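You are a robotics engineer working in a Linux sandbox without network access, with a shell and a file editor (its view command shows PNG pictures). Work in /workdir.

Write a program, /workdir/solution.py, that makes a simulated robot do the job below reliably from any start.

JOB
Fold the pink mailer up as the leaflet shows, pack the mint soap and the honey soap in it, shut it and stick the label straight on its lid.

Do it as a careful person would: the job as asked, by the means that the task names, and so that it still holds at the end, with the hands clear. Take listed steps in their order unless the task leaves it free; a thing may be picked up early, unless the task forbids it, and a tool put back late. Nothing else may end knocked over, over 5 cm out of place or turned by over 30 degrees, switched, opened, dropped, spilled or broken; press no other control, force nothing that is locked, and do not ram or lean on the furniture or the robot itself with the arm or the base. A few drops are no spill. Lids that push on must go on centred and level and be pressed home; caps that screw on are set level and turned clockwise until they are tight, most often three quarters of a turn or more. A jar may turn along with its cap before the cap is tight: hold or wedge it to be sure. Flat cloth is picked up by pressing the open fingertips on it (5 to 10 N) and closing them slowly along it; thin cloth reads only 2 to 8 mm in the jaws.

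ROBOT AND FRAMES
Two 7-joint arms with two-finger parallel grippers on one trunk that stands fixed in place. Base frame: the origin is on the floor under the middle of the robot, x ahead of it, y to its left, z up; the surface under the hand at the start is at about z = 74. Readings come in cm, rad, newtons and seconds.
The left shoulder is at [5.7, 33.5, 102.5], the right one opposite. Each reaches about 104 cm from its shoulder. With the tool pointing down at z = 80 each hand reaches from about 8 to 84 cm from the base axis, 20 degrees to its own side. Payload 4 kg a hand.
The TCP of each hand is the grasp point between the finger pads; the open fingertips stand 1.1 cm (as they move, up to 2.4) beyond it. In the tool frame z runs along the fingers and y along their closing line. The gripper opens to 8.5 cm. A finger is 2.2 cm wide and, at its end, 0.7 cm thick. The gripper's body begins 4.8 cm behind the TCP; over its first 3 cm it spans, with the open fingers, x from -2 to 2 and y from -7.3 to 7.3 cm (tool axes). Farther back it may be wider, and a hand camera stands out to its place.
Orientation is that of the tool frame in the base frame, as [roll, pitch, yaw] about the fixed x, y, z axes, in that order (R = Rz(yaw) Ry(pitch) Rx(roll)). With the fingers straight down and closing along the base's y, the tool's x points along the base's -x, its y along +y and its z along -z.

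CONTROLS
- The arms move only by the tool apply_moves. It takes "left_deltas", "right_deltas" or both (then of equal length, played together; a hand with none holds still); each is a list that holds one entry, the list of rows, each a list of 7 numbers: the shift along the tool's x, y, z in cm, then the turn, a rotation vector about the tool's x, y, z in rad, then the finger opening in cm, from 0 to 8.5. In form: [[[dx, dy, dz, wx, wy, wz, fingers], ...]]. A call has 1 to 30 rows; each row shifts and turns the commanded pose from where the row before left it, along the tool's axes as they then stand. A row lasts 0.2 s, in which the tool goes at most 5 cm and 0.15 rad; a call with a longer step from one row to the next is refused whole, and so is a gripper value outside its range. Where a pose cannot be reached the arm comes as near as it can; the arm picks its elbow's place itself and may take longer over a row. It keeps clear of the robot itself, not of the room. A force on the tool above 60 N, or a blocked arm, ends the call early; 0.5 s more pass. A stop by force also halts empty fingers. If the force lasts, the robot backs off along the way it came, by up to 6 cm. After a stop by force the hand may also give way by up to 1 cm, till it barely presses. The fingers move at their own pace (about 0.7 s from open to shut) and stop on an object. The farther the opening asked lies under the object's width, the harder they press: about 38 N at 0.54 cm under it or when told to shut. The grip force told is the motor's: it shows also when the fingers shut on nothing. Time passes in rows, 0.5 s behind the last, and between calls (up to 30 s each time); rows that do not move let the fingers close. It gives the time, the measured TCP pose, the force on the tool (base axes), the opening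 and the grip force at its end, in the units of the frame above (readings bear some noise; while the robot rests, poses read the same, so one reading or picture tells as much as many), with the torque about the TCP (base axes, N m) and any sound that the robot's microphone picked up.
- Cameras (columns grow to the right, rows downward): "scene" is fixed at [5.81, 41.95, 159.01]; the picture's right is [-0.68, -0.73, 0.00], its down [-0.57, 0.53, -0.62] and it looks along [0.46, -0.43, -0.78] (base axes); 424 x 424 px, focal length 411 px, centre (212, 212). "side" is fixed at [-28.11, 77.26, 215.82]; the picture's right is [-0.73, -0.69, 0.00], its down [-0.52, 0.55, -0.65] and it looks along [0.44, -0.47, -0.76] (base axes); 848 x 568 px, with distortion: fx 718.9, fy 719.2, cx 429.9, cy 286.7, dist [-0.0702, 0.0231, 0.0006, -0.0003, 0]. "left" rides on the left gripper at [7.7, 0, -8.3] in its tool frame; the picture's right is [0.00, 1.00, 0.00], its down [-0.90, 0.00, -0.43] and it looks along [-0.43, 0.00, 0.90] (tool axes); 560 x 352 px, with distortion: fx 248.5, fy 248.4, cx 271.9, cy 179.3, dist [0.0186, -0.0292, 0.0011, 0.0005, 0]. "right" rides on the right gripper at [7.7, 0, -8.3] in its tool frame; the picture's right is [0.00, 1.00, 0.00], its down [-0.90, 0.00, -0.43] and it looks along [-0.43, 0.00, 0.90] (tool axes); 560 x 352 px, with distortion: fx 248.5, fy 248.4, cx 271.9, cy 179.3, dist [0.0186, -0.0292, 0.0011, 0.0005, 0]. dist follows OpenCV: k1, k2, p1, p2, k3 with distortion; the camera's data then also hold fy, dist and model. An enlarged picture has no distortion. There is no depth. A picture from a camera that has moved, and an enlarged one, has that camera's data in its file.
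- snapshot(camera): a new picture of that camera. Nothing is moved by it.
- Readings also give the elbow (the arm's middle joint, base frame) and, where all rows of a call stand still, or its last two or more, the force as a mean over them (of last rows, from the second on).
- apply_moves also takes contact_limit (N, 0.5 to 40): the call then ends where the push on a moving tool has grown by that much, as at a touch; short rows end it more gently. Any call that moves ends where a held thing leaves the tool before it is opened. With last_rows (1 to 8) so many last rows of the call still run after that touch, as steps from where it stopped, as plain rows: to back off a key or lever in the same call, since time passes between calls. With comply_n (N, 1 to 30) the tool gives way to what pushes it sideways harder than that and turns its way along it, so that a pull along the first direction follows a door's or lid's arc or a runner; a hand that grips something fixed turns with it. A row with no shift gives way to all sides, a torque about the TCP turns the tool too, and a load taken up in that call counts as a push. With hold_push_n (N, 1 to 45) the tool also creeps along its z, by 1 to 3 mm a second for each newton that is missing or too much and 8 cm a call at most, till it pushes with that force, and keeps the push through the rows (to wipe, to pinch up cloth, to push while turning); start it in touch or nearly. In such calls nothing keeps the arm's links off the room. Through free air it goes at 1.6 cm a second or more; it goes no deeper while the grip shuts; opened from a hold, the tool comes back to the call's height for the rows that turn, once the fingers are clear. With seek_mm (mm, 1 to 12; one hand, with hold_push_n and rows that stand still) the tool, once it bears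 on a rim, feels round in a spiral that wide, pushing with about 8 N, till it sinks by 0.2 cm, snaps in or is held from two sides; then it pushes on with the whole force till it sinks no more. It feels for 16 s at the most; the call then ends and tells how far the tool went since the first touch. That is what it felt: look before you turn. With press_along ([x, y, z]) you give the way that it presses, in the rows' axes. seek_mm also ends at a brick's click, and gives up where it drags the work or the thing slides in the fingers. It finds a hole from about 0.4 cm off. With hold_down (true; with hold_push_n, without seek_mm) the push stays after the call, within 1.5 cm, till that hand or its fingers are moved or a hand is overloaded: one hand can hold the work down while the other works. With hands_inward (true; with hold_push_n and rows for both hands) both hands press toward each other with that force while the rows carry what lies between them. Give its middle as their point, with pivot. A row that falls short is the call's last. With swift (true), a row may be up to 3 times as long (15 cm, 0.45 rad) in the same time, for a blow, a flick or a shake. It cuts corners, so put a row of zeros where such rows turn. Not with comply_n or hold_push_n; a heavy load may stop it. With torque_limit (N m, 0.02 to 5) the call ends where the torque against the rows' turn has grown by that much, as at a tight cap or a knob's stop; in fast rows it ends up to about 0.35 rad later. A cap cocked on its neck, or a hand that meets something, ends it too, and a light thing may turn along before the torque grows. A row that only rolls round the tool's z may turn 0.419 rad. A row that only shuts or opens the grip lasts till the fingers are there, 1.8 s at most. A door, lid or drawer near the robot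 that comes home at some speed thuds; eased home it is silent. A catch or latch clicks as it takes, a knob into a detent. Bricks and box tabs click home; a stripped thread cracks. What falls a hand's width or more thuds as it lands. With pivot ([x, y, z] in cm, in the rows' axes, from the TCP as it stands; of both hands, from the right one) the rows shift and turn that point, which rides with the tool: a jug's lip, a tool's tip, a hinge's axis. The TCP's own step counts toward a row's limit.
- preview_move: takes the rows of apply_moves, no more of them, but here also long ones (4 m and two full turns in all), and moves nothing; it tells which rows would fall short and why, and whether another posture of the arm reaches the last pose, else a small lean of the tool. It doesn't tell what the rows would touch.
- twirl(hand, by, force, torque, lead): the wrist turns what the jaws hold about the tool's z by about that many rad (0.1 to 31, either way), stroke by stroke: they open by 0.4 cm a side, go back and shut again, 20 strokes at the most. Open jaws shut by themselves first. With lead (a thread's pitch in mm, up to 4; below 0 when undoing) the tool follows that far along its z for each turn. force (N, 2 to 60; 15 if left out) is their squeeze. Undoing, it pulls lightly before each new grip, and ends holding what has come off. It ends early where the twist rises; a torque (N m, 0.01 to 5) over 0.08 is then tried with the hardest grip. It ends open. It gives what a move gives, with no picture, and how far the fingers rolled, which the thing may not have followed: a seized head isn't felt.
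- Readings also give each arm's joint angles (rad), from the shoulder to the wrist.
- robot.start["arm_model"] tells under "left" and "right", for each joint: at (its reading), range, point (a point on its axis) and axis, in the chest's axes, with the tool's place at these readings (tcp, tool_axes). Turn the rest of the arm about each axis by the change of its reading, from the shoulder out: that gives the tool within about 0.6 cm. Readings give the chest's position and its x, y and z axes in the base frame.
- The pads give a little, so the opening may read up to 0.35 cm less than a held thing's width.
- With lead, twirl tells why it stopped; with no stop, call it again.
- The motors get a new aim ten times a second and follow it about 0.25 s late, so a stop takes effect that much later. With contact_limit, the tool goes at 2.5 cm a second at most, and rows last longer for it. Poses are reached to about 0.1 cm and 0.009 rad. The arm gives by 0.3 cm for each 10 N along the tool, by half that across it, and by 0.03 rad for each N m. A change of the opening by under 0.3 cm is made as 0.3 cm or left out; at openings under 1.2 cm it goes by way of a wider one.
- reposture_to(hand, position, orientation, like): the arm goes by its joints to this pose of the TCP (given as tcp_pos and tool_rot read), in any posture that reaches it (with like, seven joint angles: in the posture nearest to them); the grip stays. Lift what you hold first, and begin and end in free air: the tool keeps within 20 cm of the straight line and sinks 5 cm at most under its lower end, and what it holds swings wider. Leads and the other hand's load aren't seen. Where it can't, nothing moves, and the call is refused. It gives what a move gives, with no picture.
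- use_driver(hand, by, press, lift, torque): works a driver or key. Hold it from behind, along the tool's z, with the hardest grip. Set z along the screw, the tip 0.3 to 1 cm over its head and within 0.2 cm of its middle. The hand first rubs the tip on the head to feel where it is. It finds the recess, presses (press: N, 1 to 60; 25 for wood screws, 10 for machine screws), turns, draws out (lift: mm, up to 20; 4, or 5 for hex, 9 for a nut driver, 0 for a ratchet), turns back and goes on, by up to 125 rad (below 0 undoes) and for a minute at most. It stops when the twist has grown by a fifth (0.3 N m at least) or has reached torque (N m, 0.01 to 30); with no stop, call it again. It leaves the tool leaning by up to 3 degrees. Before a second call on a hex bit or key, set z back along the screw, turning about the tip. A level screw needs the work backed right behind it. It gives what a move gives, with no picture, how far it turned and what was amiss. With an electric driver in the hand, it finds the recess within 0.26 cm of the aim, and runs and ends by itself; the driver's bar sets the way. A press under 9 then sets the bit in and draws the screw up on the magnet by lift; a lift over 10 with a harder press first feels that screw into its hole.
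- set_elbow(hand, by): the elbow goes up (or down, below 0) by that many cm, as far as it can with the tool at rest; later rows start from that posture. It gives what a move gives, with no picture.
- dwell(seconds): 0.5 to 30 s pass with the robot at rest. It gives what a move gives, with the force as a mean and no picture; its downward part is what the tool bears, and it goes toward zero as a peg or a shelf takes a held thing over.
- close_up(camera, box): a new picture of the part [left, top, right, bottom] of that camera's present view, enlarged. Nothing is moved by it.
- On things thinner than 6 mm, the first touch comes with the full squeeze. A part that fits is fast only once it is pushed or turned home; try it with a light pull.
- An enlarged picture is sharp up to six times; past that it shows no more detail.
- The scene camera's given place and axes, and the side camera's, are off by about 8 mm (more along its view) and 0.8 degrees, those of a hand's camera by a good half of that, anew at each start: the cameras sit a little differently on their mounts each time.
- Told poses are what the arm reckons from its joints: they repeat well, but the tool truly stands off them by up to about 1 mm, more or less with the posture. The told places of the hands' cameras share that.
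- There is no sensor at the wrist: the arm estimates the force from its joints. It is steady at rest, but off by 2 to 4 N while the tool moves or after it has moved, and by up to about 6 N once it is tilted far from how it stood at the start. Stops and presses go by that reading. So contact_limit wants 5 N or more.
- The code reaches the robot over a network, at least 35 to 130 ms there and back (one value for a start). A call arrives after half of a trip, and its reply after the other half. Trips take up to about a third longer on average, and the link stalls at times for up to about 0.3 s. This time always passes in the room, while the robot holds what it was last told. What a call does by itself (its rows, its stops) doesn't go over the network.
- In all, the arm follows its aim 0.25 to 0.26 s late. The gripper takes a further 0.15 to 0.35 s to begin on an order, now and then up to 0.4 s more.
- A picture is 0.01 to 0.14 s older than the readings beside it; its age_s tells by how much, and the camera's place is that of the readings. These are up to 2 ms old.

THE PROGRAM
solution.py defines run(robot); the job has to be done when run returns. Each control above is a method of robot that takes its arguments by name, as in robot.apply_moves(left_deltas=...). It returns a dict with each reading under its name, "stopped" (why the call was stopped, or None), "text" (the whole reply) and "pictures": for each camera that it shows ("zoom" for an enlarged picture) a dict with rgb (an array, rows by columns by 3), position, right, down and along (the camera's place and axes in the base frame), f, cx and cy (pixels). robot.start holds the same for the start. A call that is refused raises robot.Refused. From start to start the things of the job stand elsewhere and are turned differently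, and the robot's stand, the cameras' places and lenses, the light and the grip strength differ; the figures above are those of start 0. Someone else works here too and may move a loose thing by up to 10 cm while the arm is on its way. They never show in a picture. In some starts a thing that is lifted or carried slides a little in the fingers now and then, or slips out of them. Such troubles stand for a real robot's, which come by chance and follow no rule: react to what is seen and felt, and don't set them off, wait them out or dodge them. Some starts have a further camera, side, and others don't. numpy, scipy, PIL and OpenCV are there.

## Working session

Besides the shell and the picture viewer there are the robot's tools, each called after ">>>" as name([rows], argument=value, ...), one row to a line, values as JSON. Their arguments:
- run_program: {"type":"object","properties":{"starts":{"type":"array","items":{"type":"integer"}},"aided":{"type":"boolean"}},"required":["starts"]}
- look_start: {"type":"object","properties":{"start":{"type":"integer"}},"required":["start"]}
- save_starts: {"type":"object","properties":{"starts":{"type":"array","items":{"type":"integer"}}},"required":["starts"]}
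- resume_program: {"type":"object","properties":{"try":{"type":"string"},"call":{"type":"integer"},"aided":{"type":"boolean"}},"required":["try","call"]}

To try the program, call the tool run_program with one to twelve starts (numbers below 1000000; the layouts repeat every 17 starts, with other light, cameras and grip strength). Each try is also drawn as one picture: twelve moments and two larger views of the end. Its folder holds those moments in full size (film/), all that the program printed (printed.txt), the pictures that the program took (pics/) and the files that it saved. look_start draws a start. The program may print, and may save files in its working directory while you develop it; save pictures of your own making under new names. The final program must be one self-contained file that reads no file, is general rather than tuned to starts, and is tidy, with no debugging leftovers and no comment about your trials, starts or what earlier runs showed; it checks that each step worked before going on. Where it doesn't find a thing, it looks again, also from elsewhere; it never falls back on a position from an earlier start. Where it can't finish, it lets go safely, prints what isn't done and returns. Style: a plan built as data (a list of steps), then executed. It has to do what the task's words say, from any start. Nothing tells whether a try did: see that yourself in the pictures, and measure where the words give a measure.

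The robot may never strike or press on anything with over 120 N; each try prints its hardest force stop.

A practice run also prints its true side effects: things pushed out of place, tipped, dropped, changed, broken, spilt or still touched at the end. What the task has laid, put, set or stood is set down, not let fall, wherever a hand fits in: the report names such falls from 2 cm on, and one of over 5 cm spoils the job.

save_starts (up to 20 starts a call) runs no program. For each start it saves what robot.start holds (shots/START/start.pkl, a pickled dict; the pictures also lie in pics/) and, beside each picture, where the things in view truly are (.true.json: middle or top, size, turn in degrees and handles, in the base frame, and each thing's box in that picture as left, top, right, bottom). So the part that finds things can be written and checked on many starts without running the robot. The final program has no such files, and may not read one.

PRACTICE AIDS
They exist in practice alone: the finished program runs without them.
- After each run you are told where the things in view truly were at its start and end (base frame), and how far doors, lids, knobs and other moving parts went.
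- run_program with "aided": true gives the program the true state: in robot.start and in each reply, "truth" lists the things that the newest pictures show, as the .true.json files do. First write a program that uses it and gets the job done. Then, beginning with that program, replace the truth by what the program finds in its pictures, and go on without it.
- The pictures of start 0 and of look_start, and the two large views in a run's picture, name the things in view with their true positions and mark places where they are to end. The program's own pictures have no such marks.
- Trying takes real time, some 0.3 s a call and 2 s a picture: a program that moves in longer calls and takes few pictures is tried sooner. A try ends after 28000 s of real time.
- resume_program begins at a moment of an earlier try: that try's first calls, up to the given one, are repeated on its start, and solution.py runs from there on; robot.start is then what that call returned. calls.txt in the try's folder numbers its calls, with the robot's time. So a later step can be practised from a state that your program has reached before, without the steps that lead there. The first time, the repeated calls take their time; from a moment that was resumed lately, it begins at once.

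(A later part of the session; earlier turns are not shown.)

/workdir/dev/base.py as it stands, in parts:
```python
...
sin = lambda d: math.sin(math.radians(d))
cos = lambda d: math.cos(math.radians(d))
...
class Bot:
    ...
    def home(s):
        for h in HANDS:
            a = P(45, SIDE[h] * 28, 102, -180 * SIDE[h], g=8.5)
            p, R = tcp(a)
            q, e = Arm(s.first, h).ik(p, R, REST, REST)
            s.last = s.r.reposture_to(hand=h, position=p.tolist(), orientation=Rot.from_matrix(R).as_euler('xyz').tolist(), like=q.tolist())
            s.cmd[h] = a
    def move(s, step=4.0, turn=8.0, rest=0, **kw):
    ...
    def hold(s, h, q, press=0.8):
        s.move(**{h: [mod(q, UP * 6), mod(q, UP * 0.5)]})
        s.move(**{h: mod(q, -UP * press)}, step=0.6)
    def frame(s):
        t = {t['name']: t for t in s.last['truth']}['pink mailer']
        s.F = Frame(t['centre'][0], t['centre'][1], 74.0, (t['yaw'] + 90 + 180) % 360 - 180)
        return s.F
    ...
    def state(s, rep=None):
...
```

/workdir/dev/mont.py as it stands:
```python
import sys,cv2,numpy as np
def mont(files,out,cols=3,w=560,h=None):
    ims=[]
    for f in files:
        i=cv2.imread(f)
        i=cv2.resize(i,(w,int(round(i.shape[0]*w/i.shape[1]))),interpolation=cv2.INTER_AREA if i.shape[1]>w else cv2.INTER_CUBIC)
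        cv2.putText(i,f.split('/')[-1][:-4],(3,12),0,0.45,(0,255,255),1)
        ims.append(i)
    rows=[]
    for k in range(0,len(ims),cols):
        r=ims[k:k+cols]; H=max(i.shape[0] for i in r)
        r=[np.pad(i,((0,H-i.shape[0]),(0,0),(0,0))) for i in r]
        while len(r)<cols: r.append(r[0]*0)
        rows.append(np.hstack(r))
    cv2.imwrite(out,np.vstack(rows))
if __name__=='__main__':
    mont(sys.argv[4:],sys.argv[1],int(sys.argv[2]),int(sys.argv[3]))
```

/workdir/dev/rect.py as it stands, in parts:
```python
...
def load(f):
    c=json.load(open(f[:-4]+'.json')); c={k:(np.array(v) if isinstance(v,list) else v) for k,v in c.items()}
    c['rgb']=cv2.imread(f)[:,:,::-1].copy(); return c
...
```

View /workdir/start0/pics/000_scene.png

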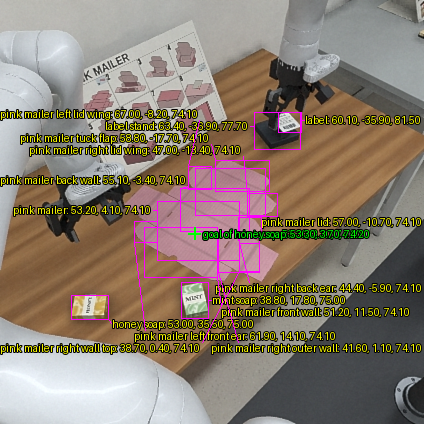

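```bash
cd /workdir && ls pics shots/0 shots/0/* && cat shots/0/pics/000_scene.true.json | head -120
```

```text
shots/0/start.pkl

pics:
all_scene.png
m.png
m2.png
rect_raw.png

shots/0:
pics
start.pkl

shots/0/pics:
000_left.json
000_left.png
000_left.true.json
000_right.json
000_right.png
000_right.true.json
000_scene.json
000_scene.png
000_scene.true.json
000_side.json
000_side.png
000_side.true.json
{"time_s": 0.0, "things": [{"name": "pink mailer", "centre": [53.2, 4.1, 74.1], "size": [18.1, 9.8, 0.2], "yaw": -165.0, "tilt": 0, "foot_top_z": [74.0, 74.2], "box": [157, 201, 239, 260]}, {"name": "mint soap", "centre": [38.8, 17.8, 75.0], "size": [7.0, 4.8, 2.0], "yaw": 150.0, "tilt": 0, "foot_top_z": [74.0, 76.0], "box": [181, 282, 208, 318]}, {"name": "pink mailer inside", "top": [53.3, 3.7, 74.2], "size": [14.2, 7.2], "yaw": -165.0}, {"name": "honey soap", "centre": [53.0, 35.5, 75.0], "size": [7.0, 4.8, 2.0], "yaw": -131.0, "tilt": 0, "foot_top_z": [74.0, 76.0], "box": [71, 295, 108, 319]}, {"name": "label", "centre": [60.1, -35.9, 81.5], "size": [5.8, 7.0, 0.0], "yaw": -107.0, "tilt": 0, "foot_top_z": [81.5, 81.6], "box": [278, 112, 301, 132]}, {"name": "pink mailer right lid wing", "centre": [47.0, -13.4, 74.1], "handles": [[45.4, -14.8, 74.1]], "moves": "turns", "axis": [-0.25, 0.97, 0.0], "pivot": [49.0, -12.7, 74.1], "now": 0.0, "shut_open": [90.0, 0.0], "box": [247, 193, 277, 216]}, {"name": "pink mailer tuck flap", "centre": [58.8, -17.7, 74.1], "handles": [[59.3, -19.4, 74.1]], "moves": "turns", "axis": [-0.97, -0.25, 0.0], "pivot": [58.2, -15.3, 74.1], "now": -0.0, "shut_open": [90.0, 0.0], "box": [215, 160, 269, 191]}, {"name": "pink mailer lid", "centre": [57.0, -10.7, 74.1], "moves": "turns", "axis": [-0.97, -0.25, 0.0], "pivot": [55.8, -6.1, 74.1], "now":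 -0.0, "shut_open": [90.0, 0.0], "box": [195, 168, 265, 215]}, {"name": "pink mailer right back ear", "centre": [44.4, -5.9, 74.1], "handles": [[42.8, -6.0, 74.1]], "moves": "turns", "axis": [-0.25, 0.97, 0.0], "pivot": [46.5, -5.6, 74.1], "now": 0.0, "shut_open": [90.0, 0.0], "box": [238, 217, 261, 238]}, {"name": "label stand", "centre": [63.4, -36.9, 77.7], "size": [10.0, 10.0, 7.5], "yaw": -107.0, "tilt": 0, "foot_top_z": [74.0, 81.5], "box": [254, 112, 300, 149]}, {"name": "pink mailer back wall", "centre": [55.1, -3.4, 74.1], "moves": "turns", "axis": [-0.97, -0.25, 0.0], "pivot": [54.4, -0.6, 74.1], "now": -0.0, "shut_open": [90.0, 0.0], "box": [180, 188, 249, 231]}, {"name": "pink mailer front wall", "centre": [51.2, 11.5, 74.1], "moves": "turns", "axis": [0.97, 0.25, 0.0], "pivot": [51.9, 8.8, 74.1], "now": 0.0, "shut_open": [90.0, 0.0], "box": [144, 227, 217, 277]}, {"name": "pink mailer left front ear", "centre": [61.9, 14.1, 74.1], "handles": [[63.5, 14.2, 74.1]], "moves": "turns", "axis": [0.25, -0.97, 0.0], "pivot": [59.8, 13.8, 74.1], "now": -0.0, "shut_open": [90.0, 0.0], "box": [134, 221, 157, 242]}, {"name": "pink mailer left lid wing", "centre": [67.0, -8.2, 74.1], "handles": [[69.1, -8.7, 74.1]], "moves": "turns", "axis": [0.25, -0.97, 0.0], "pivot": [65.0, -8.5, 74.1], "now": 0.0, "shut_open": [90.0, 0.0], "box": [188, 166, 211, 189]}, {"name": "pink mailer right outer wall", "centre": [41.6, 1.1, 74.1], "moves": "turns", "axis": [-0.25, 0.97, 0.0], "pivot": [44.4, 1.8, 74.1], "now": -0.0, "shut_open": [90.0, 0.0], "box": [218, 232, 259, 272]}, {"name": "pink mailer right wall top", "centre": [38.7, 0.4, 74.1], "moves": "turns", "axis": [-0.25, 0.97, 0.0], "pivot": [39.0, 0.4, 74.1], "now": -0.0, "shut_open": [90.0, 0.0], "box": [239, 243, 259, 271]}]}
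```

View /workdir/pics/rect_raw.png

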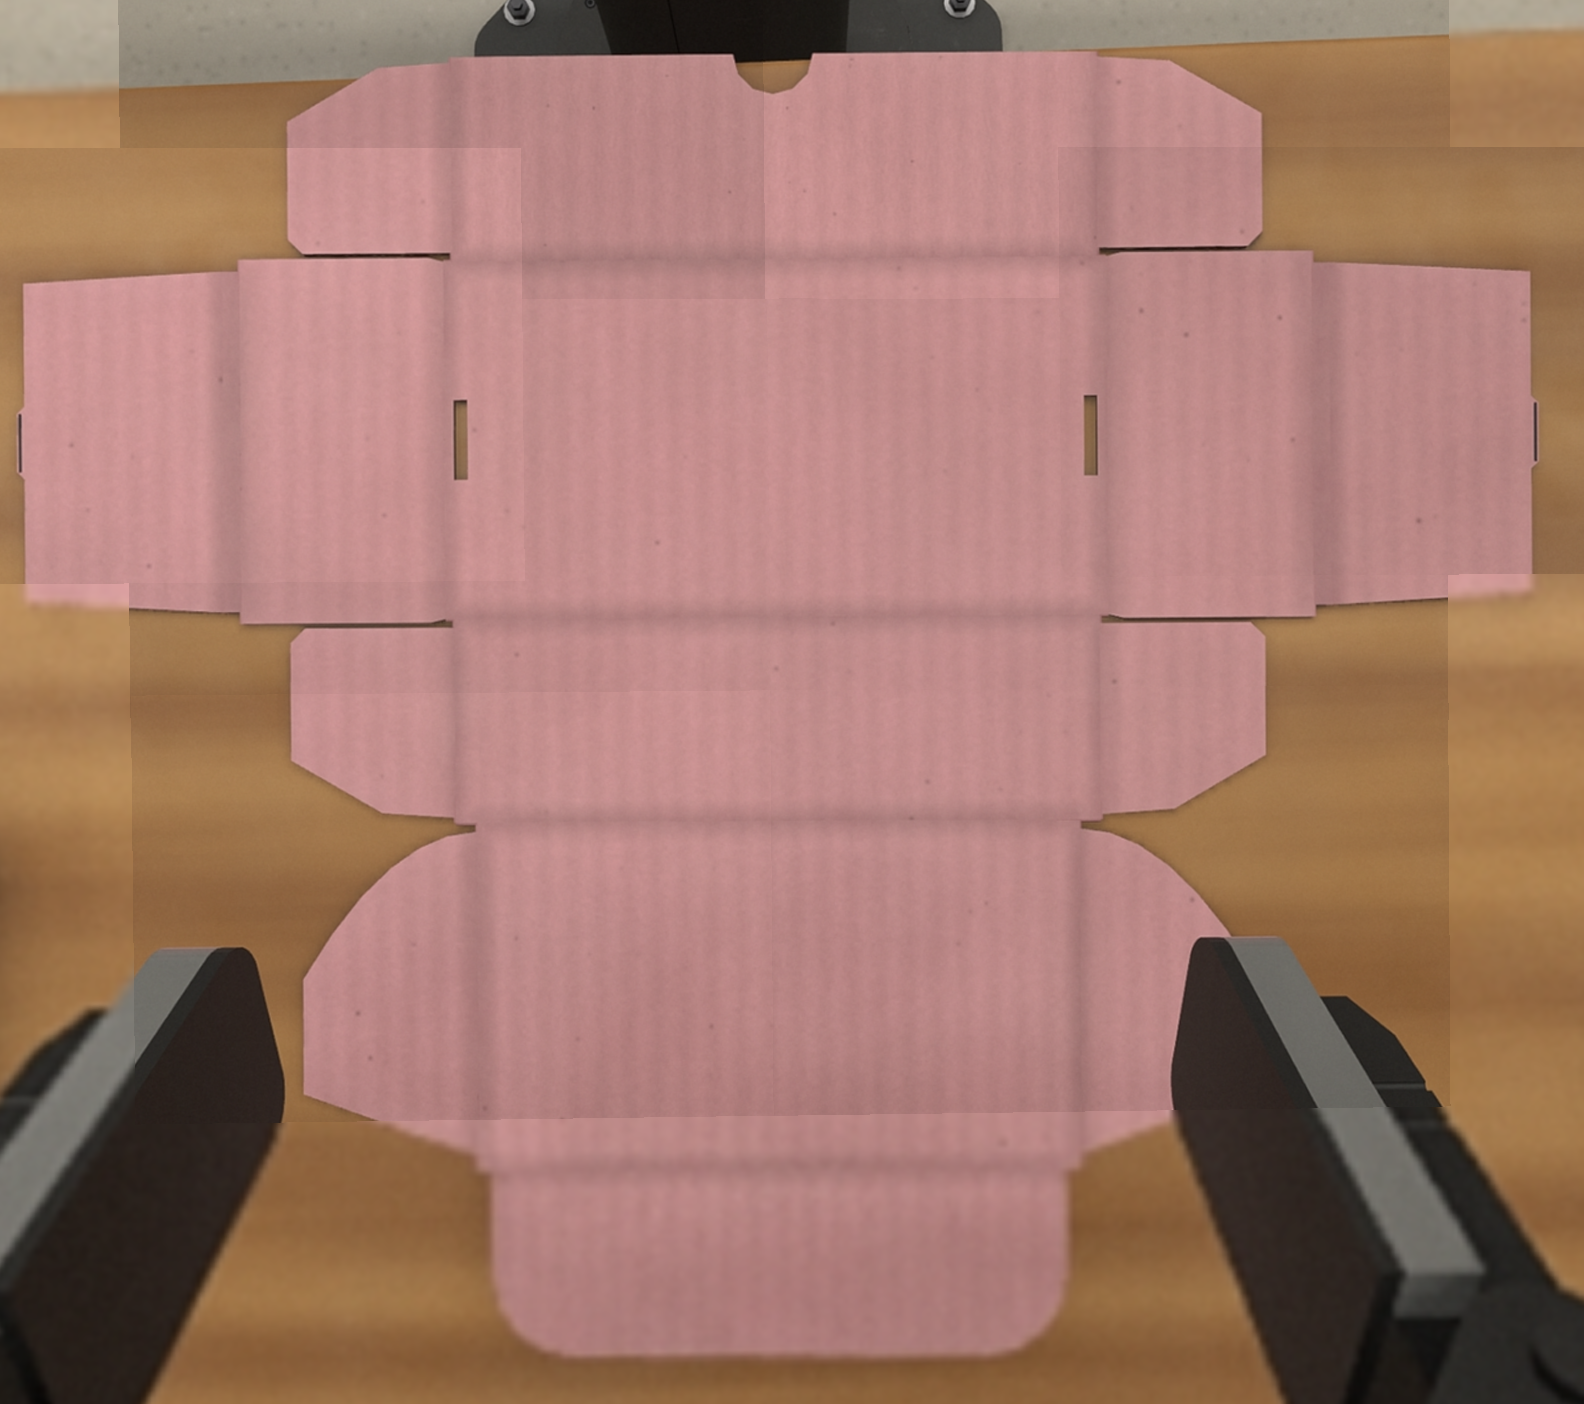

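```bash
cd /workdir && cat dev/rect.py | head -40; cat > dev/top.py <<'E'
import sys, pickle, numpy as np, cv2
sys.path.insert(0,'/workdir/dev')
def project(c, P):
    d = P - np.asarray(c['position'])
    z = d @ np.asarray(c['along'])
    x, y = d @ np.asarray(c['right']) / z, d @ np.asarray(c['down']) / z
    if c.get('dist') is not None:
        k1,k2,p1,p2,k3 = c['dist']; r2 = np.minimum(x*x+y*y, 2.2); k = 1+k1*r2+k2*r2**2+k3*r2**3
        x, y = x*k+2*p1*x*y+p2*(r2+2*x*x), y*k+p1*(r2+2*y*y)+2*p2*x*y
    return np.stack([c['cx']+c['f']*x, c['cy']+c.get('fy',c['f'])*y], -1)
tiles=[]
for s in range(17):
    st = pickle.load(open(f'/workdir/shots/{s}/start.pkl','rb'))
    c = st['pictures']['scene']
    xs = np.arange(100,5,-1/3); ys=np.arange(70,-70,-1/3)
    X,Y=np.meshgrid(xs,ys,indexing='ij')
    uv=project(c,np.stack([X,Y,np.full_like(X,74)],-1)).astype(np.float32)
    im=cv2.remap(c['rgb'][...,::-1].copy(),uv[...,0],uv[...,1],cv2.INTER_LINEAR)
    for x in range(20,100,20): cv2.line(im,(0,(100-x)*3),(10,(100-x)*3),(255,255,0),1); cv2.putText(im,str(x),(10,(100-x)*3+4),0,.35,(255,255,0))
    for y in range(-60,70,20): cv2.line(im,((70-y)*3,275),((70-y)*3,285),(255,255,0),1); cv2.putText(im,str(y),((70-y)*3-8,272),0,.35,(255,255,0))
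    cv2.putText(im,str(s)+(' side' if 'side' in st['pictures'] else ''),(40,20),0,.6,(0,255,255),2)
    tiles.append(im)
tiles+= [tiles[0]*0]*3
cv2.imwrite('/workdir/pics/top.png',np.vstack([np.hstack(tiles[i:i+4]) for i in range(0,20,4)]))
E
python3 dev/top.py
```

```text
import json,cv2,numpy as np,glob,sys
def load(f):
    c=json.load(open(f[:-4]+'.json')); c={k:(np.array(v) if isinstance(v,list) else v) for k,v in c.items()}
    c['rgb']=cv2.imread(f)[:,:,::-1].copy(); return c
def project(c,P):
    d=P-c['position']; z=d@c['along']; x=d@c['right']/z; y=d@c['down']/z
    if 'dist' in c:
        k1,k2,p1,p2,k3=c['dist']; r=x*x+y*y; k=1+k1*r+k2*r*r
        x,y=x*k+2*p1*x*y+p2*(r+2*x*x), y*k+p1*(r+2*y*y)+2*p2*x*y
    return np.stack([c['cx']+c['f']*x, c['cy']+c.get('fy',c['f'])*y],-1)
```

View /workdir/pics/top.png

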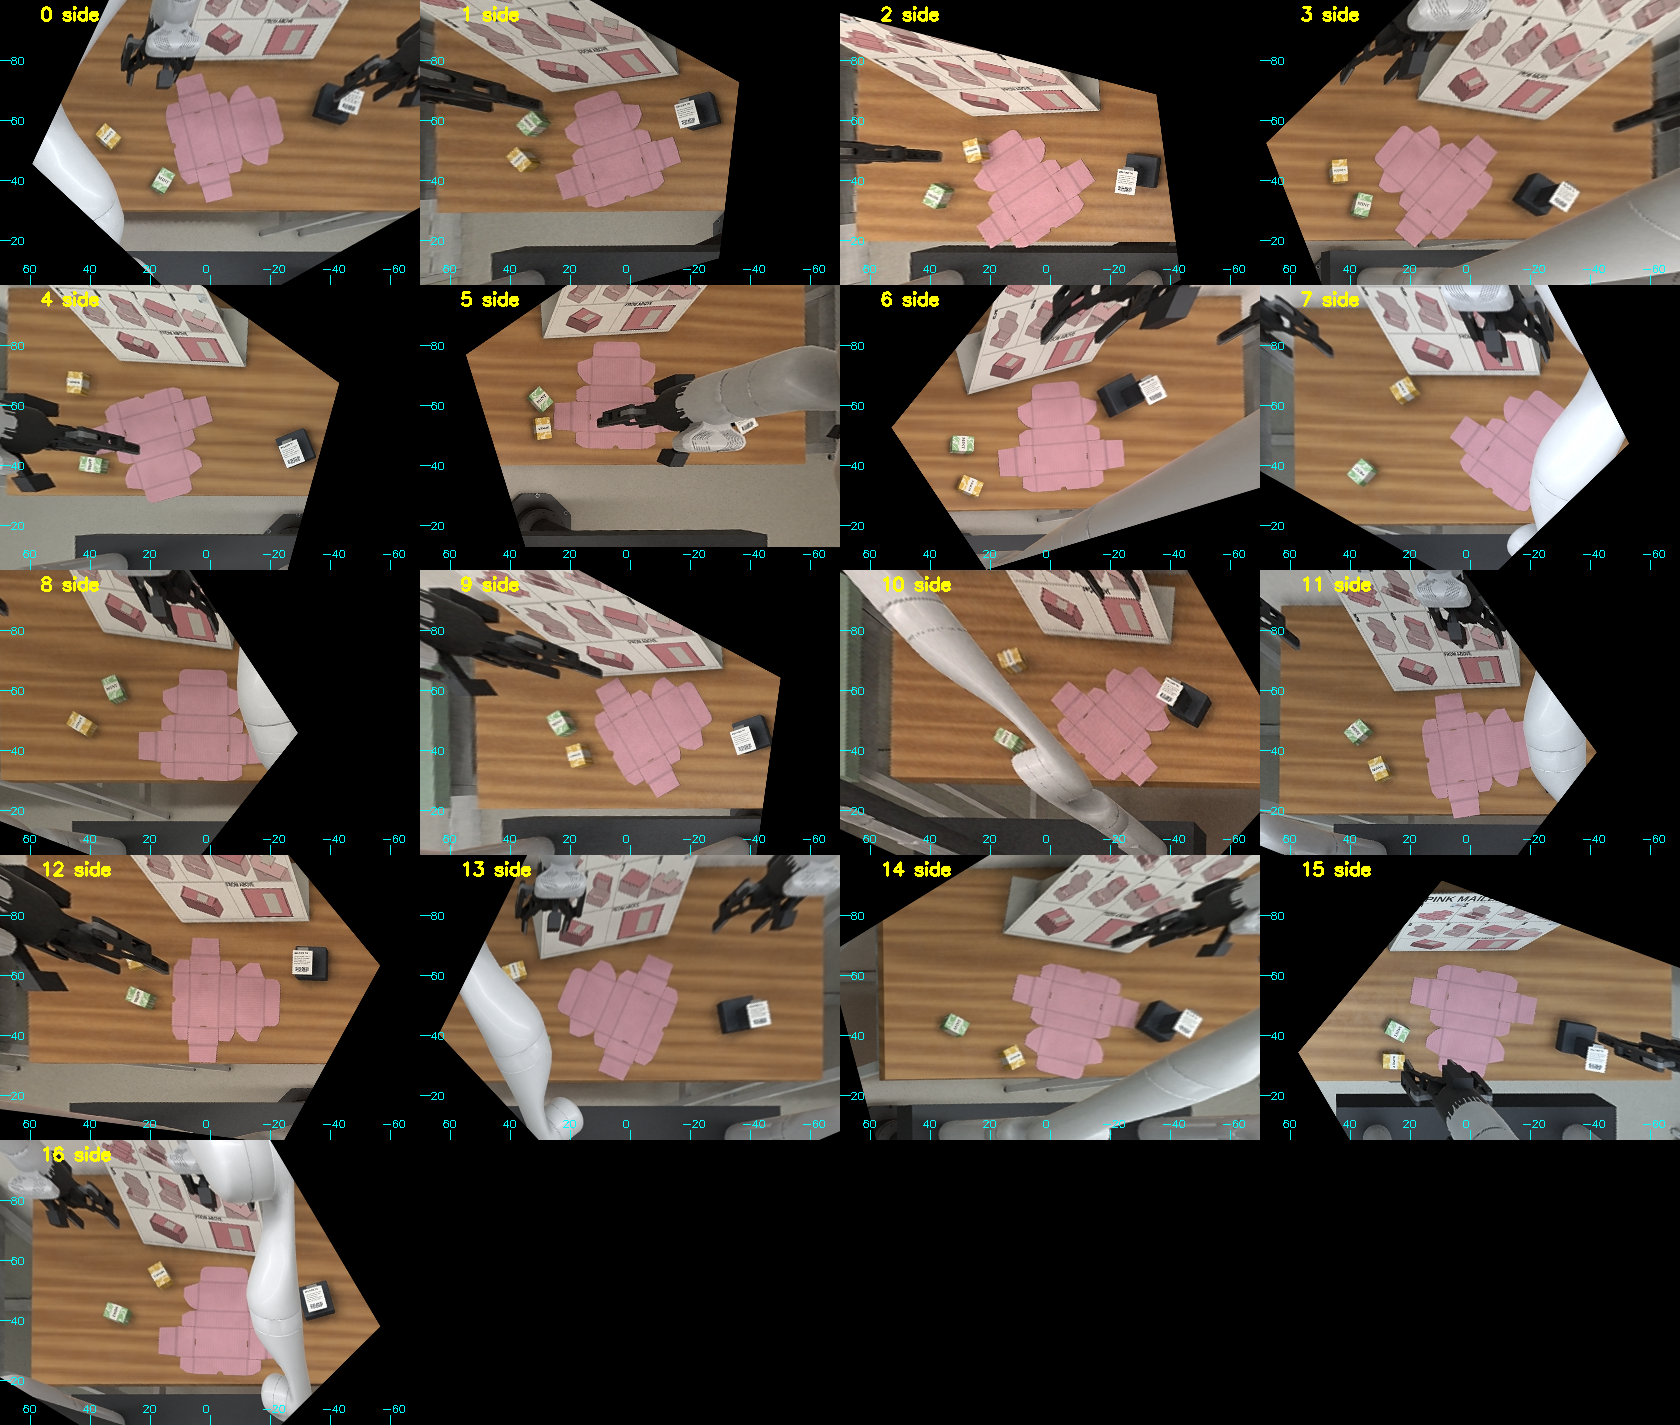

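```bash
cd /workdir && python3 dev/mont.py pics/m.png 2 800 shots/2/pics/000_side.png shots/16/pics/000_side.png shots/15/pics/000_side.png shots/6/pics/000_side.png; python3 - <<'E'
import json
for s in range(17):
    seen={}
    for c in ('scene','side','left','right'):
        for t in json.load(open(f'/workdir/shots/{s}/pics/000_{c}.true.json'))['things']: seen[t['name']]=t
    print(s, *[(n.split()[-1][:5] if 'soap' not in n else n[:4])+str([round(v) for v in t['centre'][:2]])+str(round(t['yaw'])) for n,t in sorted(seen.items()) if 'yaw' in t and 'centre' in t], sep=' ')
E
```

```text
0 hone[53, 36]-131 label[60, -36]-107 stand[63, -37]-107 mint[39, 18]150 maile[53, 4]-165
1 hone[47, 34]43 label[59, -26]-76 stand[62, -25]-76 mint[59, 30]132 maile[44, 4]-73
2 hone[50, 23]15 label[40, -31]-98 stand[44, -31]-98 leafl[72, 5]-87 mint[35, 36]-26 maile[33, 5]-57
3 hone[42, 44]-176 label[31, -18]-124 stand[34, -20]-124 mint[31, 37]166 maile[36, 8]-41
4 hone[67, 44]-5 label[42, -29]-68 mint[40, 39]-98 maile[53, 21]106
5 hone[52, 30]7 label[53, -28]-60 stand[56, -27]-60 mint[61, 31]-138 maile[56, 5]-91
6 hone[32, 27]-114 label[58, -24]-65 stand[61, -22]-65 mint[46, 30]86 maile[41, -4]-86
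7 hone[62, 18]121 label[44, -42]-116 stand[47, -44]-116 mint[36, 32]-43 maile[39, -14]-127
8 hone[47, 41]-120 label[51, -25]-98 stand[55, -25]-98 mint[58, 31]-158 maile[40, 3]-92
9 hone[38, 18]16 label[41, -41]-72 mint[48, 24]-151 maile[44, 0]-150
10 hone[68, 14]-68 label[51, -43]-118 stand[54, -45]-118 mint[41, 14]-117 maile[45, -16]-133
11 hone[34, 30]-157 label[30, -29]-70 stand[33, -28]-70 leafl[71, 6]-88 mint[46, 38]132 maile[39, 5]-171
12 hone[64, 22]-167 label[59, -35]-92 mint[51, 21]-113 maile[51, 1]178
13 hone[60, 40]107 label[42, -32]-79 stand[45, -31]-79 mint[37, 33]-110 maile[45, 1]-23
14 hone[31, 14]26 label[39, -33]-122 stand[42, -34]-122 mint[42, 33]-119 maile[50, -8]76
15 hone[32, 28]88 label[36, -31]-100 mint[42, 27]62 maile[52, 1]80
16 hone[55, 16]30 label[43, -36]-75 stand[46, -35]-75 leafl[73, 0]-96 mint[42, 30]71 maile[33, -3]-92
```

View /workdir/pics/m.png

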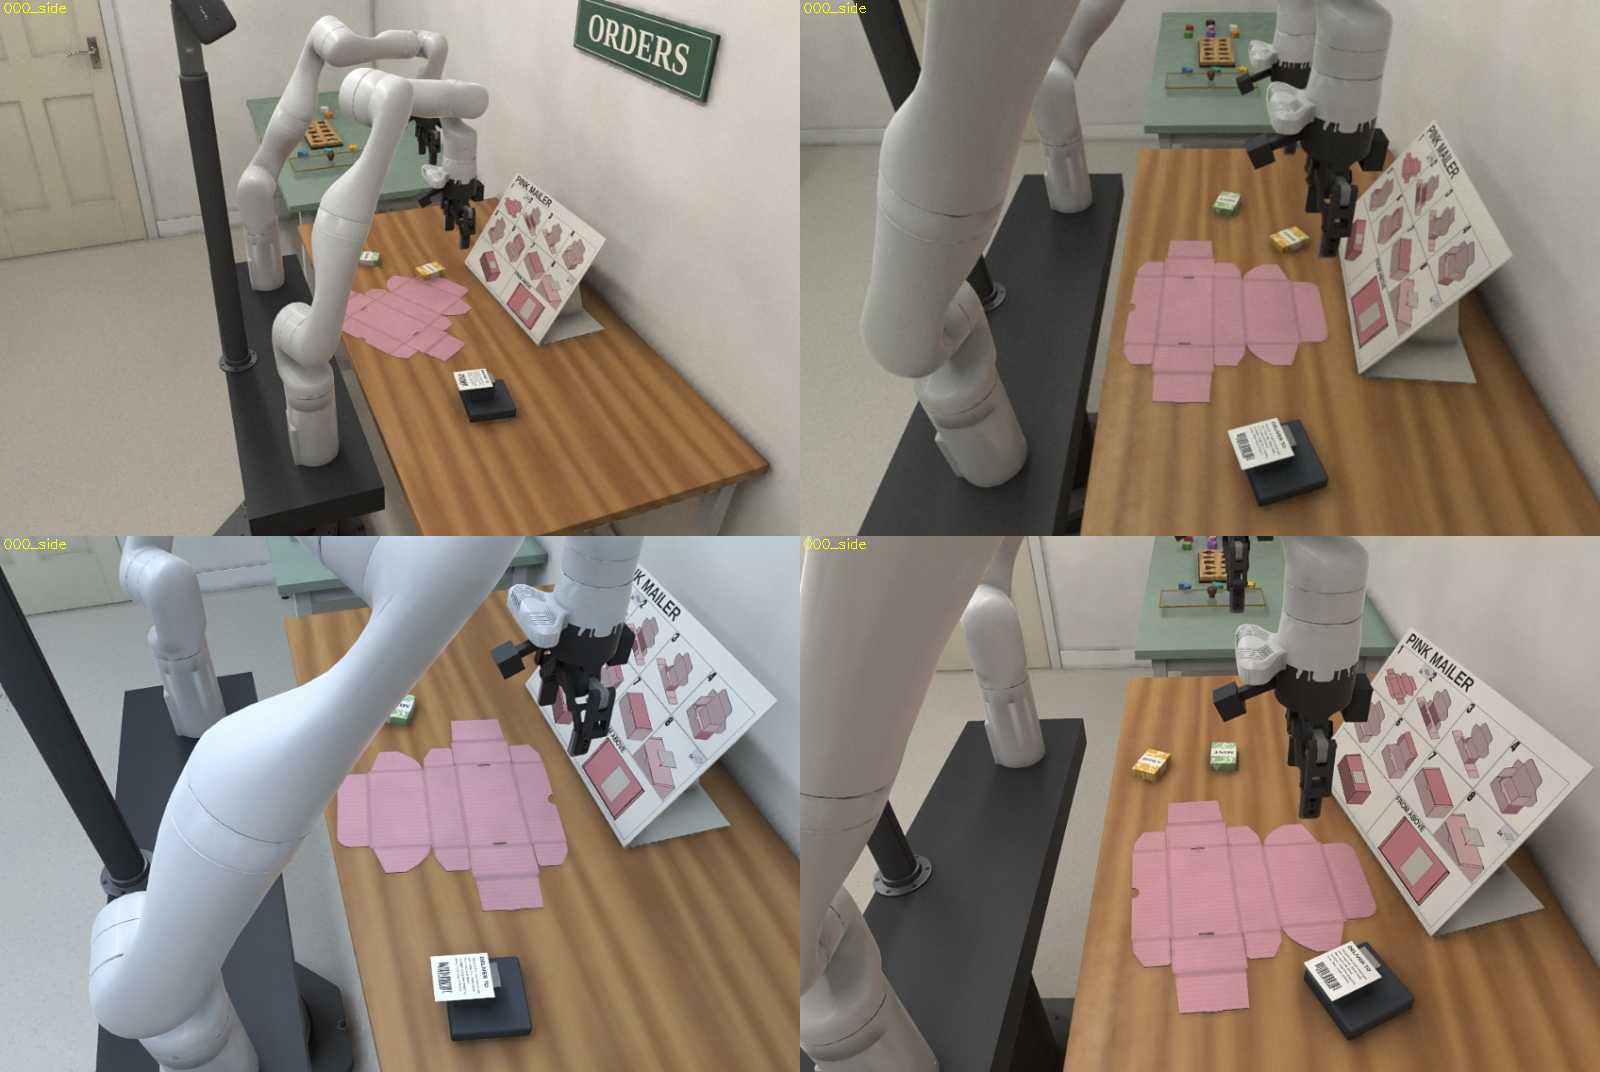

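```bash
cd /workdir/runs && for r in 009_start8 010_start8 011_start8 012_start8 013_start5 014_start6; do echo == $r; cut -c1-170 $r/printed.txt | head -40; done; ls 012_start8
```

```text
== 009_start8
A
   pic | box [0.  0.  0.1] 0/0
t22.4 r [ -7.02 -14.6   -0.02] e [-0.02 -0.14  0.19] F [-2.1 -3.2  6.1] g 0.0 | box [0.  0.  0.1] 0/0
t23.4 r [ -6.97 -14.08  -0.  ] e [ 0.03 -0.13  0.21] F [-1.8 -3.1  6.2] g 0.0 | box [0.  0.  0.1] 0/0
t24.2 r [ -6.96 -13.86   0.05] e [ 0.03 -0.2   0.26] F [-1.  -4.1  8.2] g 0.0 | box [0.  0.  0.1] 0/0
t25.0 r [ -6.96 -13.63   0.11] e [ 0.03 -0.27  0.32] F [-0.7 -5.4  9.6] g 0.0 | box [0.  0.  0.1] 0/0
   pic | box [0.  0.  0.1] 0/0
t26.4 r [ -7.01 -13.22   0.42] e [-0.02  0.03 -0.07] F [-0.3  0.6 -1.1] g 0.0 | box [0.  0.  0.1] 0/0
   pic | box [0.  0.  0.1] 0/0
t28.4 r [ -6.98 -12.9    1.5 ] e [0.01 0.05 0.01] F [ 0.  -0.8 -0.4] g 0.0 | box [0.  0.  0.1] 0/0
B
   pic | box [0.  0.  0.1] 0/0
t35.5 r [  7.54 -14.85   0.01] e [ 0.03 -0.05  0.22] F [ 0.6 -3.5  3.4] g 0.0 | box [0.  0.  0.1] 0/0
t36.5 r [  7.52 -14.37  -0.  ] e [ 0.01 -0.06  0.21] F [ 1.  -3.9  4. ] g 0.0 | box [0.  0.  0.1] 0/0
t37.3 r [  7.51 -14.11   0.02] e [ 0.   -0.1   0.23] F [ 1.1 -4.2  4.9] g 0.0 | box [-0.   0.3  0.1] 0/0
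t38.1 r [  7.52 -13.74  -0.  ] e [ 0.01 -0.03  0.21] F [ 1.1 -4.   4.1] g 0.0 | box [-0.   0.6  0.1] 0/0
   pic | box [-0.   0.6  0.1] 1/0
t39.6 r [  7.47 -13.45   0.44] e [-0.03  0.15 -0.05] F [ 0.7 -0.5 -1. ] g 0.0 | rbe 1 box [-0.   0.8  0.1] 0/0
   pic | rbe 1 box [-0.   0.8  0.1] 0/0
t41.5 r [  7.46 -13.21   1.5 ] e [-0.04  0.09  0.01] F [-0.4 -0.8 -1.1] g 0.0 | rbe 1 box [-0.   0.8  0.1] 0/0
== 010_start8
t16.1 l [0.13 5.05 0.13] e [0.12 0.06 0.71] F [-2.6  1.3 16.3] g 0.0 oF [ 0.  0. -0.] | box [0.  0.  0.1] 0/0
B
t22.5 l [0.11 5.07 0.19] e [0.11 0.08 0.77] F [ 0.8 -0.2  1.6] g 0.0 oF [-0. -1.  1.] touch | box [0.  0.  0.1] 0/0
t23.5 r [  7.43 -14.94  -0.01] e [-0.07 -0.13  0.19] F [-0.8 -3.1  4.9] g 0.0 oF [ 1. -0.  1.] | box [0.  0.  0.1] 0/0
t24.4 r [  7.47 -14.37  -0.01] e [-0.04 -0.06  0.19] F [ 0.2 -2.7  5.3] g 0.0 oF [ 1. -0.  1.] | box [0.  0.  0.1] 0/0
t25.3 r [  7.45 -14.19  -0.  ] e [-0.04 -0.18  0.2 ] F [ 0.  -3.5  5.3] g 0.0 oF [0. 1. 2.] | box [-0.   0.1  0.1] 1/0
t26.7 r [  7.39 -13.88   0.45] e [-0.1   0.02 -0.05] F [ 0.6 -1.  -1.6] g 0.0 oF [1. 0. 1.] | rbe 4 box [-0.   0.4  0.1] 1/0
t28.5 r [  7.41 -13.55   1.54] e [-0.08  0.05  0.04] F [ 0.8 -1.1 -0.8] g 0.0 oF [ 1. -0.  1.] | rbe 1 box [-0.   0.4  0.1] 1/0
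   pic | rbe 1 box [-0.   0.4  0.1] 1/0
== 011_start8
t15.5 l [0.04 4.98 0.12] e [ 0.02 -0.02  0.72] F [-2.6  0.5 15.9] g 0.0 oF [ 0.  1. -1.] | box [0.  0.  0.1] 0/0
t18.9 l [0.04 4.98 0.12] e [ 0.03 -0.02  0.72] F [-2.8  0.5 15.7] g 0.0 oF [ 1. -0. -1.] | box [0.  0.  0.1] 0/0
t20.7 l [0.05 5.   0.19] e [ 0.04 -0.    0.79] F [ 0.2 -1.1  1.1] g 0.0 oF [ 1. -0. -0.] touch | box [0.  0.  0.1] 0/0
t21.5 l [0.03 4.98 0.15] e [-0.03 -0.02  0.76] F [-3.1  0.9 16.4] g 0.0 oF [ 1. -0. -1.] | box [0.  0.  0.1] 0/0
t22.5 r [  7.59 -14.81  -0.01] e [ 0.07 -0.02  0.14] F [ 1.3 -2.6  2. ] g 0.0 oF [-3.  1. 17.] | box [0.  0.  0.1] 0/0
t23.5 r [  7.54 -14.39   0.01] e [ 0.02 -0.09  0.16] F [ 0.6 -3.1  2.8] g 0.0 oF [-3.  1. 17.] | box [0.  0.  0.1] 0/0
t24.3 r [  7.54 -14.39   0.01] e [ 0.02 -0.28  0.16] F [-0.1 -6.3  4.2] g 0.0 oF [-3.  1. 17.] | box [0.  0.  0.1] 0/0
t25.5 r [  7.54 -14.37   0.21] e [ 0.02 -0.32 -0.15] F [ 1.3 -5.5 -1.1] g 0.0 oF [-3.  1. 17.] | rbe 3 box [0.  0.  0.1] 0/0
t26.7 r [  7.52 -14.31   0.78] e [ 0.01 -0.33 -0.07] F [ 1.4 -4.7 -2.1] g 0.0 oF [-3.  1. 17.] | rbe 10 box [0.  0.  0.1] 0/0
t28.3 r [  7.52 -14.05   1.71] e [ 0.01 -0.36 -0.02] F [ 1.3 -7.8  0.2] g 0.0 oF [-3.  1. 17.] | rbe 22 box [0.  0.  0.1] 0/0
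t30.5 r [  7.55 -13.17   3.1 ] e [ 0.03 -0.31  0.2 ] F [ 0.3 -5.6  3.1] g 0.0 oF [-3.  1. 17.] | rbe 44 box [0.  0.  0.1] 0/0
t32.3 r [  7.47 -11.94   3.62] e [-0.04  0.07  0.07] F [ 0.7 -1.4 -0.8] g 0.0 oF [-3.  1. 17.] | rbe 64 box [0.  0.  0.1] 0/0
   pic | rbe 64 box [0.  0.  0.1] 0/0
t34.6 r [ 7.49 -9.93  2.55] e [-0.03  0.02  0.05] F [ 0.3 -1.3  0.3] g 0.0 oF [-3.  1. 17.] | rbe 91 box [0.  0.  0.1] 0/0
t36.0 r [  7.44 -13.92   2.61] e [-0.07  0.03  0.11] F [ 1.3 -0.4 -0.2] g 0.0 oF [-3.  1. 17.] | rbe 44 box [0.  0.  0.1] 0/0
t37.8 r [ 7.52 -8.92  3.1 ] e [0.   0.03 0.1 ] F [ 1.5 -2.   0.9] g 0.0 oF [-3.  1. 17.] | rbe 109 box [0.  0.  0.1] 0/0
t39.4 r [  7.45 -13.95   3.07] e [-0.06 -0.    0.07] F [ 0.4 -0.5 -0.7] g 0.0 oF [-3.  1. 17.] | rbe 54 box [0.  0.  0.1] 0/0
t41.1 r [ 7.51 -7.92  3.1 ] e [-0.01  0.03  0.1 ] F [ 0.  -1.  -0.9] g 0.0 oF [-3.  1. 17.] | rbe 125 box [0.  0.  0.1] 0/0
t42.9 r [  7.54 -13.9    3.09] e [0.02 0.05 0.09] F [ 0.2  1.7 -0.7] g 0.0 oF [-3.  1. 17.] | rbe 62 box [0.  0.  0.1] 0/0
t63.5 r [  7.49 -13.91   3.1 ] e [-0.03  0.04  0.1 ] F [ 0.1  1.4 -1.1] g 0.0 oF [-3.  1. 17.] | rbe 62 box [0.  0.  0.1] 0/0
   pic | rbe 62 box [0.  0.  0.1] 0/0
== 012_start8
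t22.0 l [ 0.03 17.57  0.67] e [0.02 0.04 0.83] F [-2.5  1.5 21.8] g 6.2 oF [ 1.  1. -0.] | box [0.  0.  0.1] 0/0
t28.9 r [26.17 -0.14 -0.  ] e [ 0.2  -0.14  0.15] F [ 4.8 -0.9  0.7] g 0.0 oF [-2.  2. 22.] | box [-0.1 -0.   0.1] 0/0
t30.2 r [26.09 -0.21  0.48] e [ 0.17 -0.21 -0.12] F [ 4.1 -1.6 -1.5] g 0.0 oF [-3.  1. 20.] | bw 1 l 1 box [-0.2 -0.   0.1] 0/0
t31.6 r [25.99 -0.23  1.46] e [ 0.26 -0.22 -0.04] F [ 7.3 -2.2 -1.4] g 0.0 oF [-3.  1. 20.] | bw 2 l 3 box [-0.2 -0.   0.1] 0/0
t33.4 r [25.16 -0.04  2.95] e [-0.04 -0.04 -0.05] F [ 2.3  0.2 -1.2] g 0.0 oF [-3.  1. 20.] | tf 1 box [-0.4 -0.   0.1] -1/0
t35.7 r [24.29  0.02  4.99] e [-0.02  0.02 -0.01] F [ 1.1 -1.2 -1.5] g 0.0 oF [-3.  1. 20.] | tf 1 box [-0.4 -0.   0.1] -1/0
t38.3 r [22.11 -0.02  7.01] e [ 0.   -0.03  0.01] F [ 1.2 -1.4  0.2] g 0.0 oF [-3.  1. 20.] | tf 1 box [-0.4 -0.   0.1] -1/0
t41.1 r [19.09 -0.    7.97] e [-0.02 -0.   -0.03] F [-0.6 -0.5 -0.7] g 0.0 oF [-3.  1. 20.] | tf 1 box [-0.3 -0.   0.1] -1/0
t43.7 r [16.14  0.05  8.01] e [0.04 0.04 0.01] F [ 0.7  0.4 -1. ] g 0.0 oF [-3.  1. 20.] | tf 1 box [-0.3 -0.   0.1] -1/0
== 013_start5
lift | fw 1 box [ 0.3 -0.1  0.1] 1/0
rest | fw 1 box [ 0.3 -0.1  0.1] 1/0
45 | fw 1 box [ 0.3 -0.1  0.1] 1/0
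90 | fw 1 box [ 0.3 -0.1  0.1] 1/0
rest | fw 1 box [ 0.3 -0.1  0.1] 1/0
90 held | fw 1 box [ 0.3 -0.1  0.1] 1/0
rest | fw 1 box [ 0.3 -0.1  0.1] 1/0
rest after 3 more | fw 1 box [ 0.3 -0.1  0.1] 1/0
150 | fw 1 box [ 0.2 -0.1  0.1] 1/0
t78.6 r [-2.74 -5.91  0.2 ] e [-0.24  0.1   0.3 ] F [-0.1 -3.7  5.4] g 0.0 oF [-6.  0. 13.] | fw 1 box [ 0.3 -0.1  0.1] 1/0
rest | fw 1 box [ 0.3 -0.1  0.1] 1/0
rest later | fw 1 box [ 0.3 -0.1  0.1] 1/0
== 014_start6
t18.0 r [-7.   -6.96  0.57] e [-0.04  0.04  0.07] F [ 1.2 -0.7  1.1] g 8.5 oF [-5.  4. 23.] | box [0.  0.  0.1] 0/0
t18.8 r [-6.96 -6.98  0.33] e [0.   0.01 0.03] F [-0.1 -2.   3.8] g 8.5 oF [-5.  4. 23.] | box [0.  0.  0.1] 0/0
t19.5 r [-7.   -6.98  0.31] e [-0.04  0.02  0.16] F [ 0.2 -2.1  5.3] g 8.54 oF [-5.  4. 23.] | box [0.  0.  0.1] 0/0
t20.5 r [-6.5  -7.04  0.28] e [-0.12 -0.04  0.13] F [-3.9 -3.6  6.1] g 8.5 oF [-5.  4. 23.] | box [0.  0.  0.1] 0/0
t21.3 r [-6.31 -6.94  0.3 ] e [-0.13  0.06  0.15] F [-3.9 -3.5  5.7] g 8.5 oF [-5.  4. 23.] | box [0.  0.  0.1] 0/0
t22.1 r [-6.2  -7.01  0.29] e [-0.22 -0.01  0.14] F [-5.  -2.8  5.6] g 8.5 oF [-5.  4. 23.] | box [0.  0.  0.1] 0/0
t22.8 r [-6.1  -7.03  0.3 ] e [-0.32 -0.04  0.15] F [-6.5 -2.7  7.3] g 8.5 oF [-5.  4. 22.] | box [ 0.1 -0.   0.1] 0/0
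   pic | box [ 0.1 -0.   0.1] 0/0
t23.8 r [-5.68 -7.02  0.63] e [ 0.08 -0.03  0.07] F [-1.7 -1.6  2.7] g 8.5 oF [-4.  4. 22.] | box [ 0.2 -0.1  0.1] 1/0
t24.6 r [-5.76 -7.02  0.82] e [-0.02 -0.02 -0.01] F [-1.2 -1.6  1.8] g 8.5 oF [-4.  4. 22.] | box [ 0.2 -0.1  0.1] 1/0
   pic | box [ 0.2 -0.1  0.1] 1/0
t25.7 r [-5.67 -7.05  1.41] e [-0.01 -0.06  0.05] F [-2.3 -2.   0.2] g 8.5 oF [-4.  4. 22.] | box [ 0.2 -0.1  0.1] 1/0
t26.8 r [-5.49 -6.95  2.11] e [-0.03  0.05  0.07] F [-0.2 -3.7  1.9] g 8.5 oF [-4.  3. 22.] | box [ 0.2 -0.1  0.1] 1/0
   pic | box [ 0.2 -0.1  0.1] 1/0
t28.1 r [-5.07 -7.02  2.92] e [ 0.02 -0.03  0.07] F [-2.1 -0.2  2.1] g 8.5 oF [-4.  3. 22.] | box [ 0.2 -0.1  0.1] 1/0
t29.4 r [-6.73 -7.04  3.82] e [ 0.   -0.04  0.02] F [ 0.4 -2.8  0.9] g 8.5 oF [-4.  3. 22.] | box [ 0.2 -0.1  0.1] 1/0
t31.0 r [-7.56 -7.    1.59] e [ 0.   -0.    0.08] F [-0.5 -1.7  3.8] g 8.5 oF [-5.  3. 22.] | box [ 0.2 -0.1  0.1] 1/0
t32.3 r [-5.79 -7.01  1.22] e [ 0.   -0.02  0.02] F [-1.3 -2.7  2.1] g 8.5 oF [-5.  3. 22.] | box [ 0.2 -0.1  0.1] 1/0
t34.1 r [-4.32 -7.01  4.12] e [ 0.03 -0.01  0.15] F [-0.8 -3.7  1.6] g 8.5 oF [-5.  3. 22.] | box [ 0.2 -0.1  0.1] 1/0
calls.txt
film
film.png
pics
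printed.txt
solution.py
```

```bash
cd /workdir
cat > solution.py <<'E'
import sys; sys.path.insert(0,'/workdir/dev')
from base import *
def run(robot):
    b = Bot(robot)
    F = b.frame()
    b.home()
    b.move(left=F(3.5, 0, 15, -180, 35, 0, 8.5), right=F(-11.9, -12, 15, 180))
    b.hold('left', F(3.5, 0, 0.16 + 1.0 * sin(35), -180, 35, 0, 8.5), 1.2)
    robot.snapshot(camera='left'); robot.snapshot(camera='scene')
    Y = -2.6
    def lead(x, z, l=0):
        return F(x - 1.0 * cos(l), Y, z - 1.0 * sin(l), 180, -l, 0, 0)
    def arc(angles, r, z0=0, step=0.5, l=0):
        b.move(right=[lead(-4.91 - r * cos(a), z0 + r * sin(a), l) for a in angles], step=step)
    def st(t): print(t, b.state())
    b.move(right=lead(-11.0, 15))
    b.move(right=lead(-11.0, 0.6))
    b.quiet = False
    b.move(right=lead(-11.0, -0.15), step=0.3)
    for r in (5.5, 5.15):
        arc([0], r, -0.15, 0.3)
    for a in (3, 10, 20, 30, 45, 60):
        arc([a], 5.15, 0.0, 0.4)
    arc([60], 7); arc([20], 7); robot.snapshot(camera='side')
    arc([40], 5.2, l=20)
    for a in (90, 120, 150, 165, 175):
        arc(np.arange(40, a + 1, 10).tolist() + [a], 4.3, 0.2, 1.0, l=20 if a < 150 else 15)
        arc(np.arange(a, 39, -20), 5.2, 0.5, 2.0, l=20)
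        robot.snapshot(camera='side')
E
```

```text
(no output)
```

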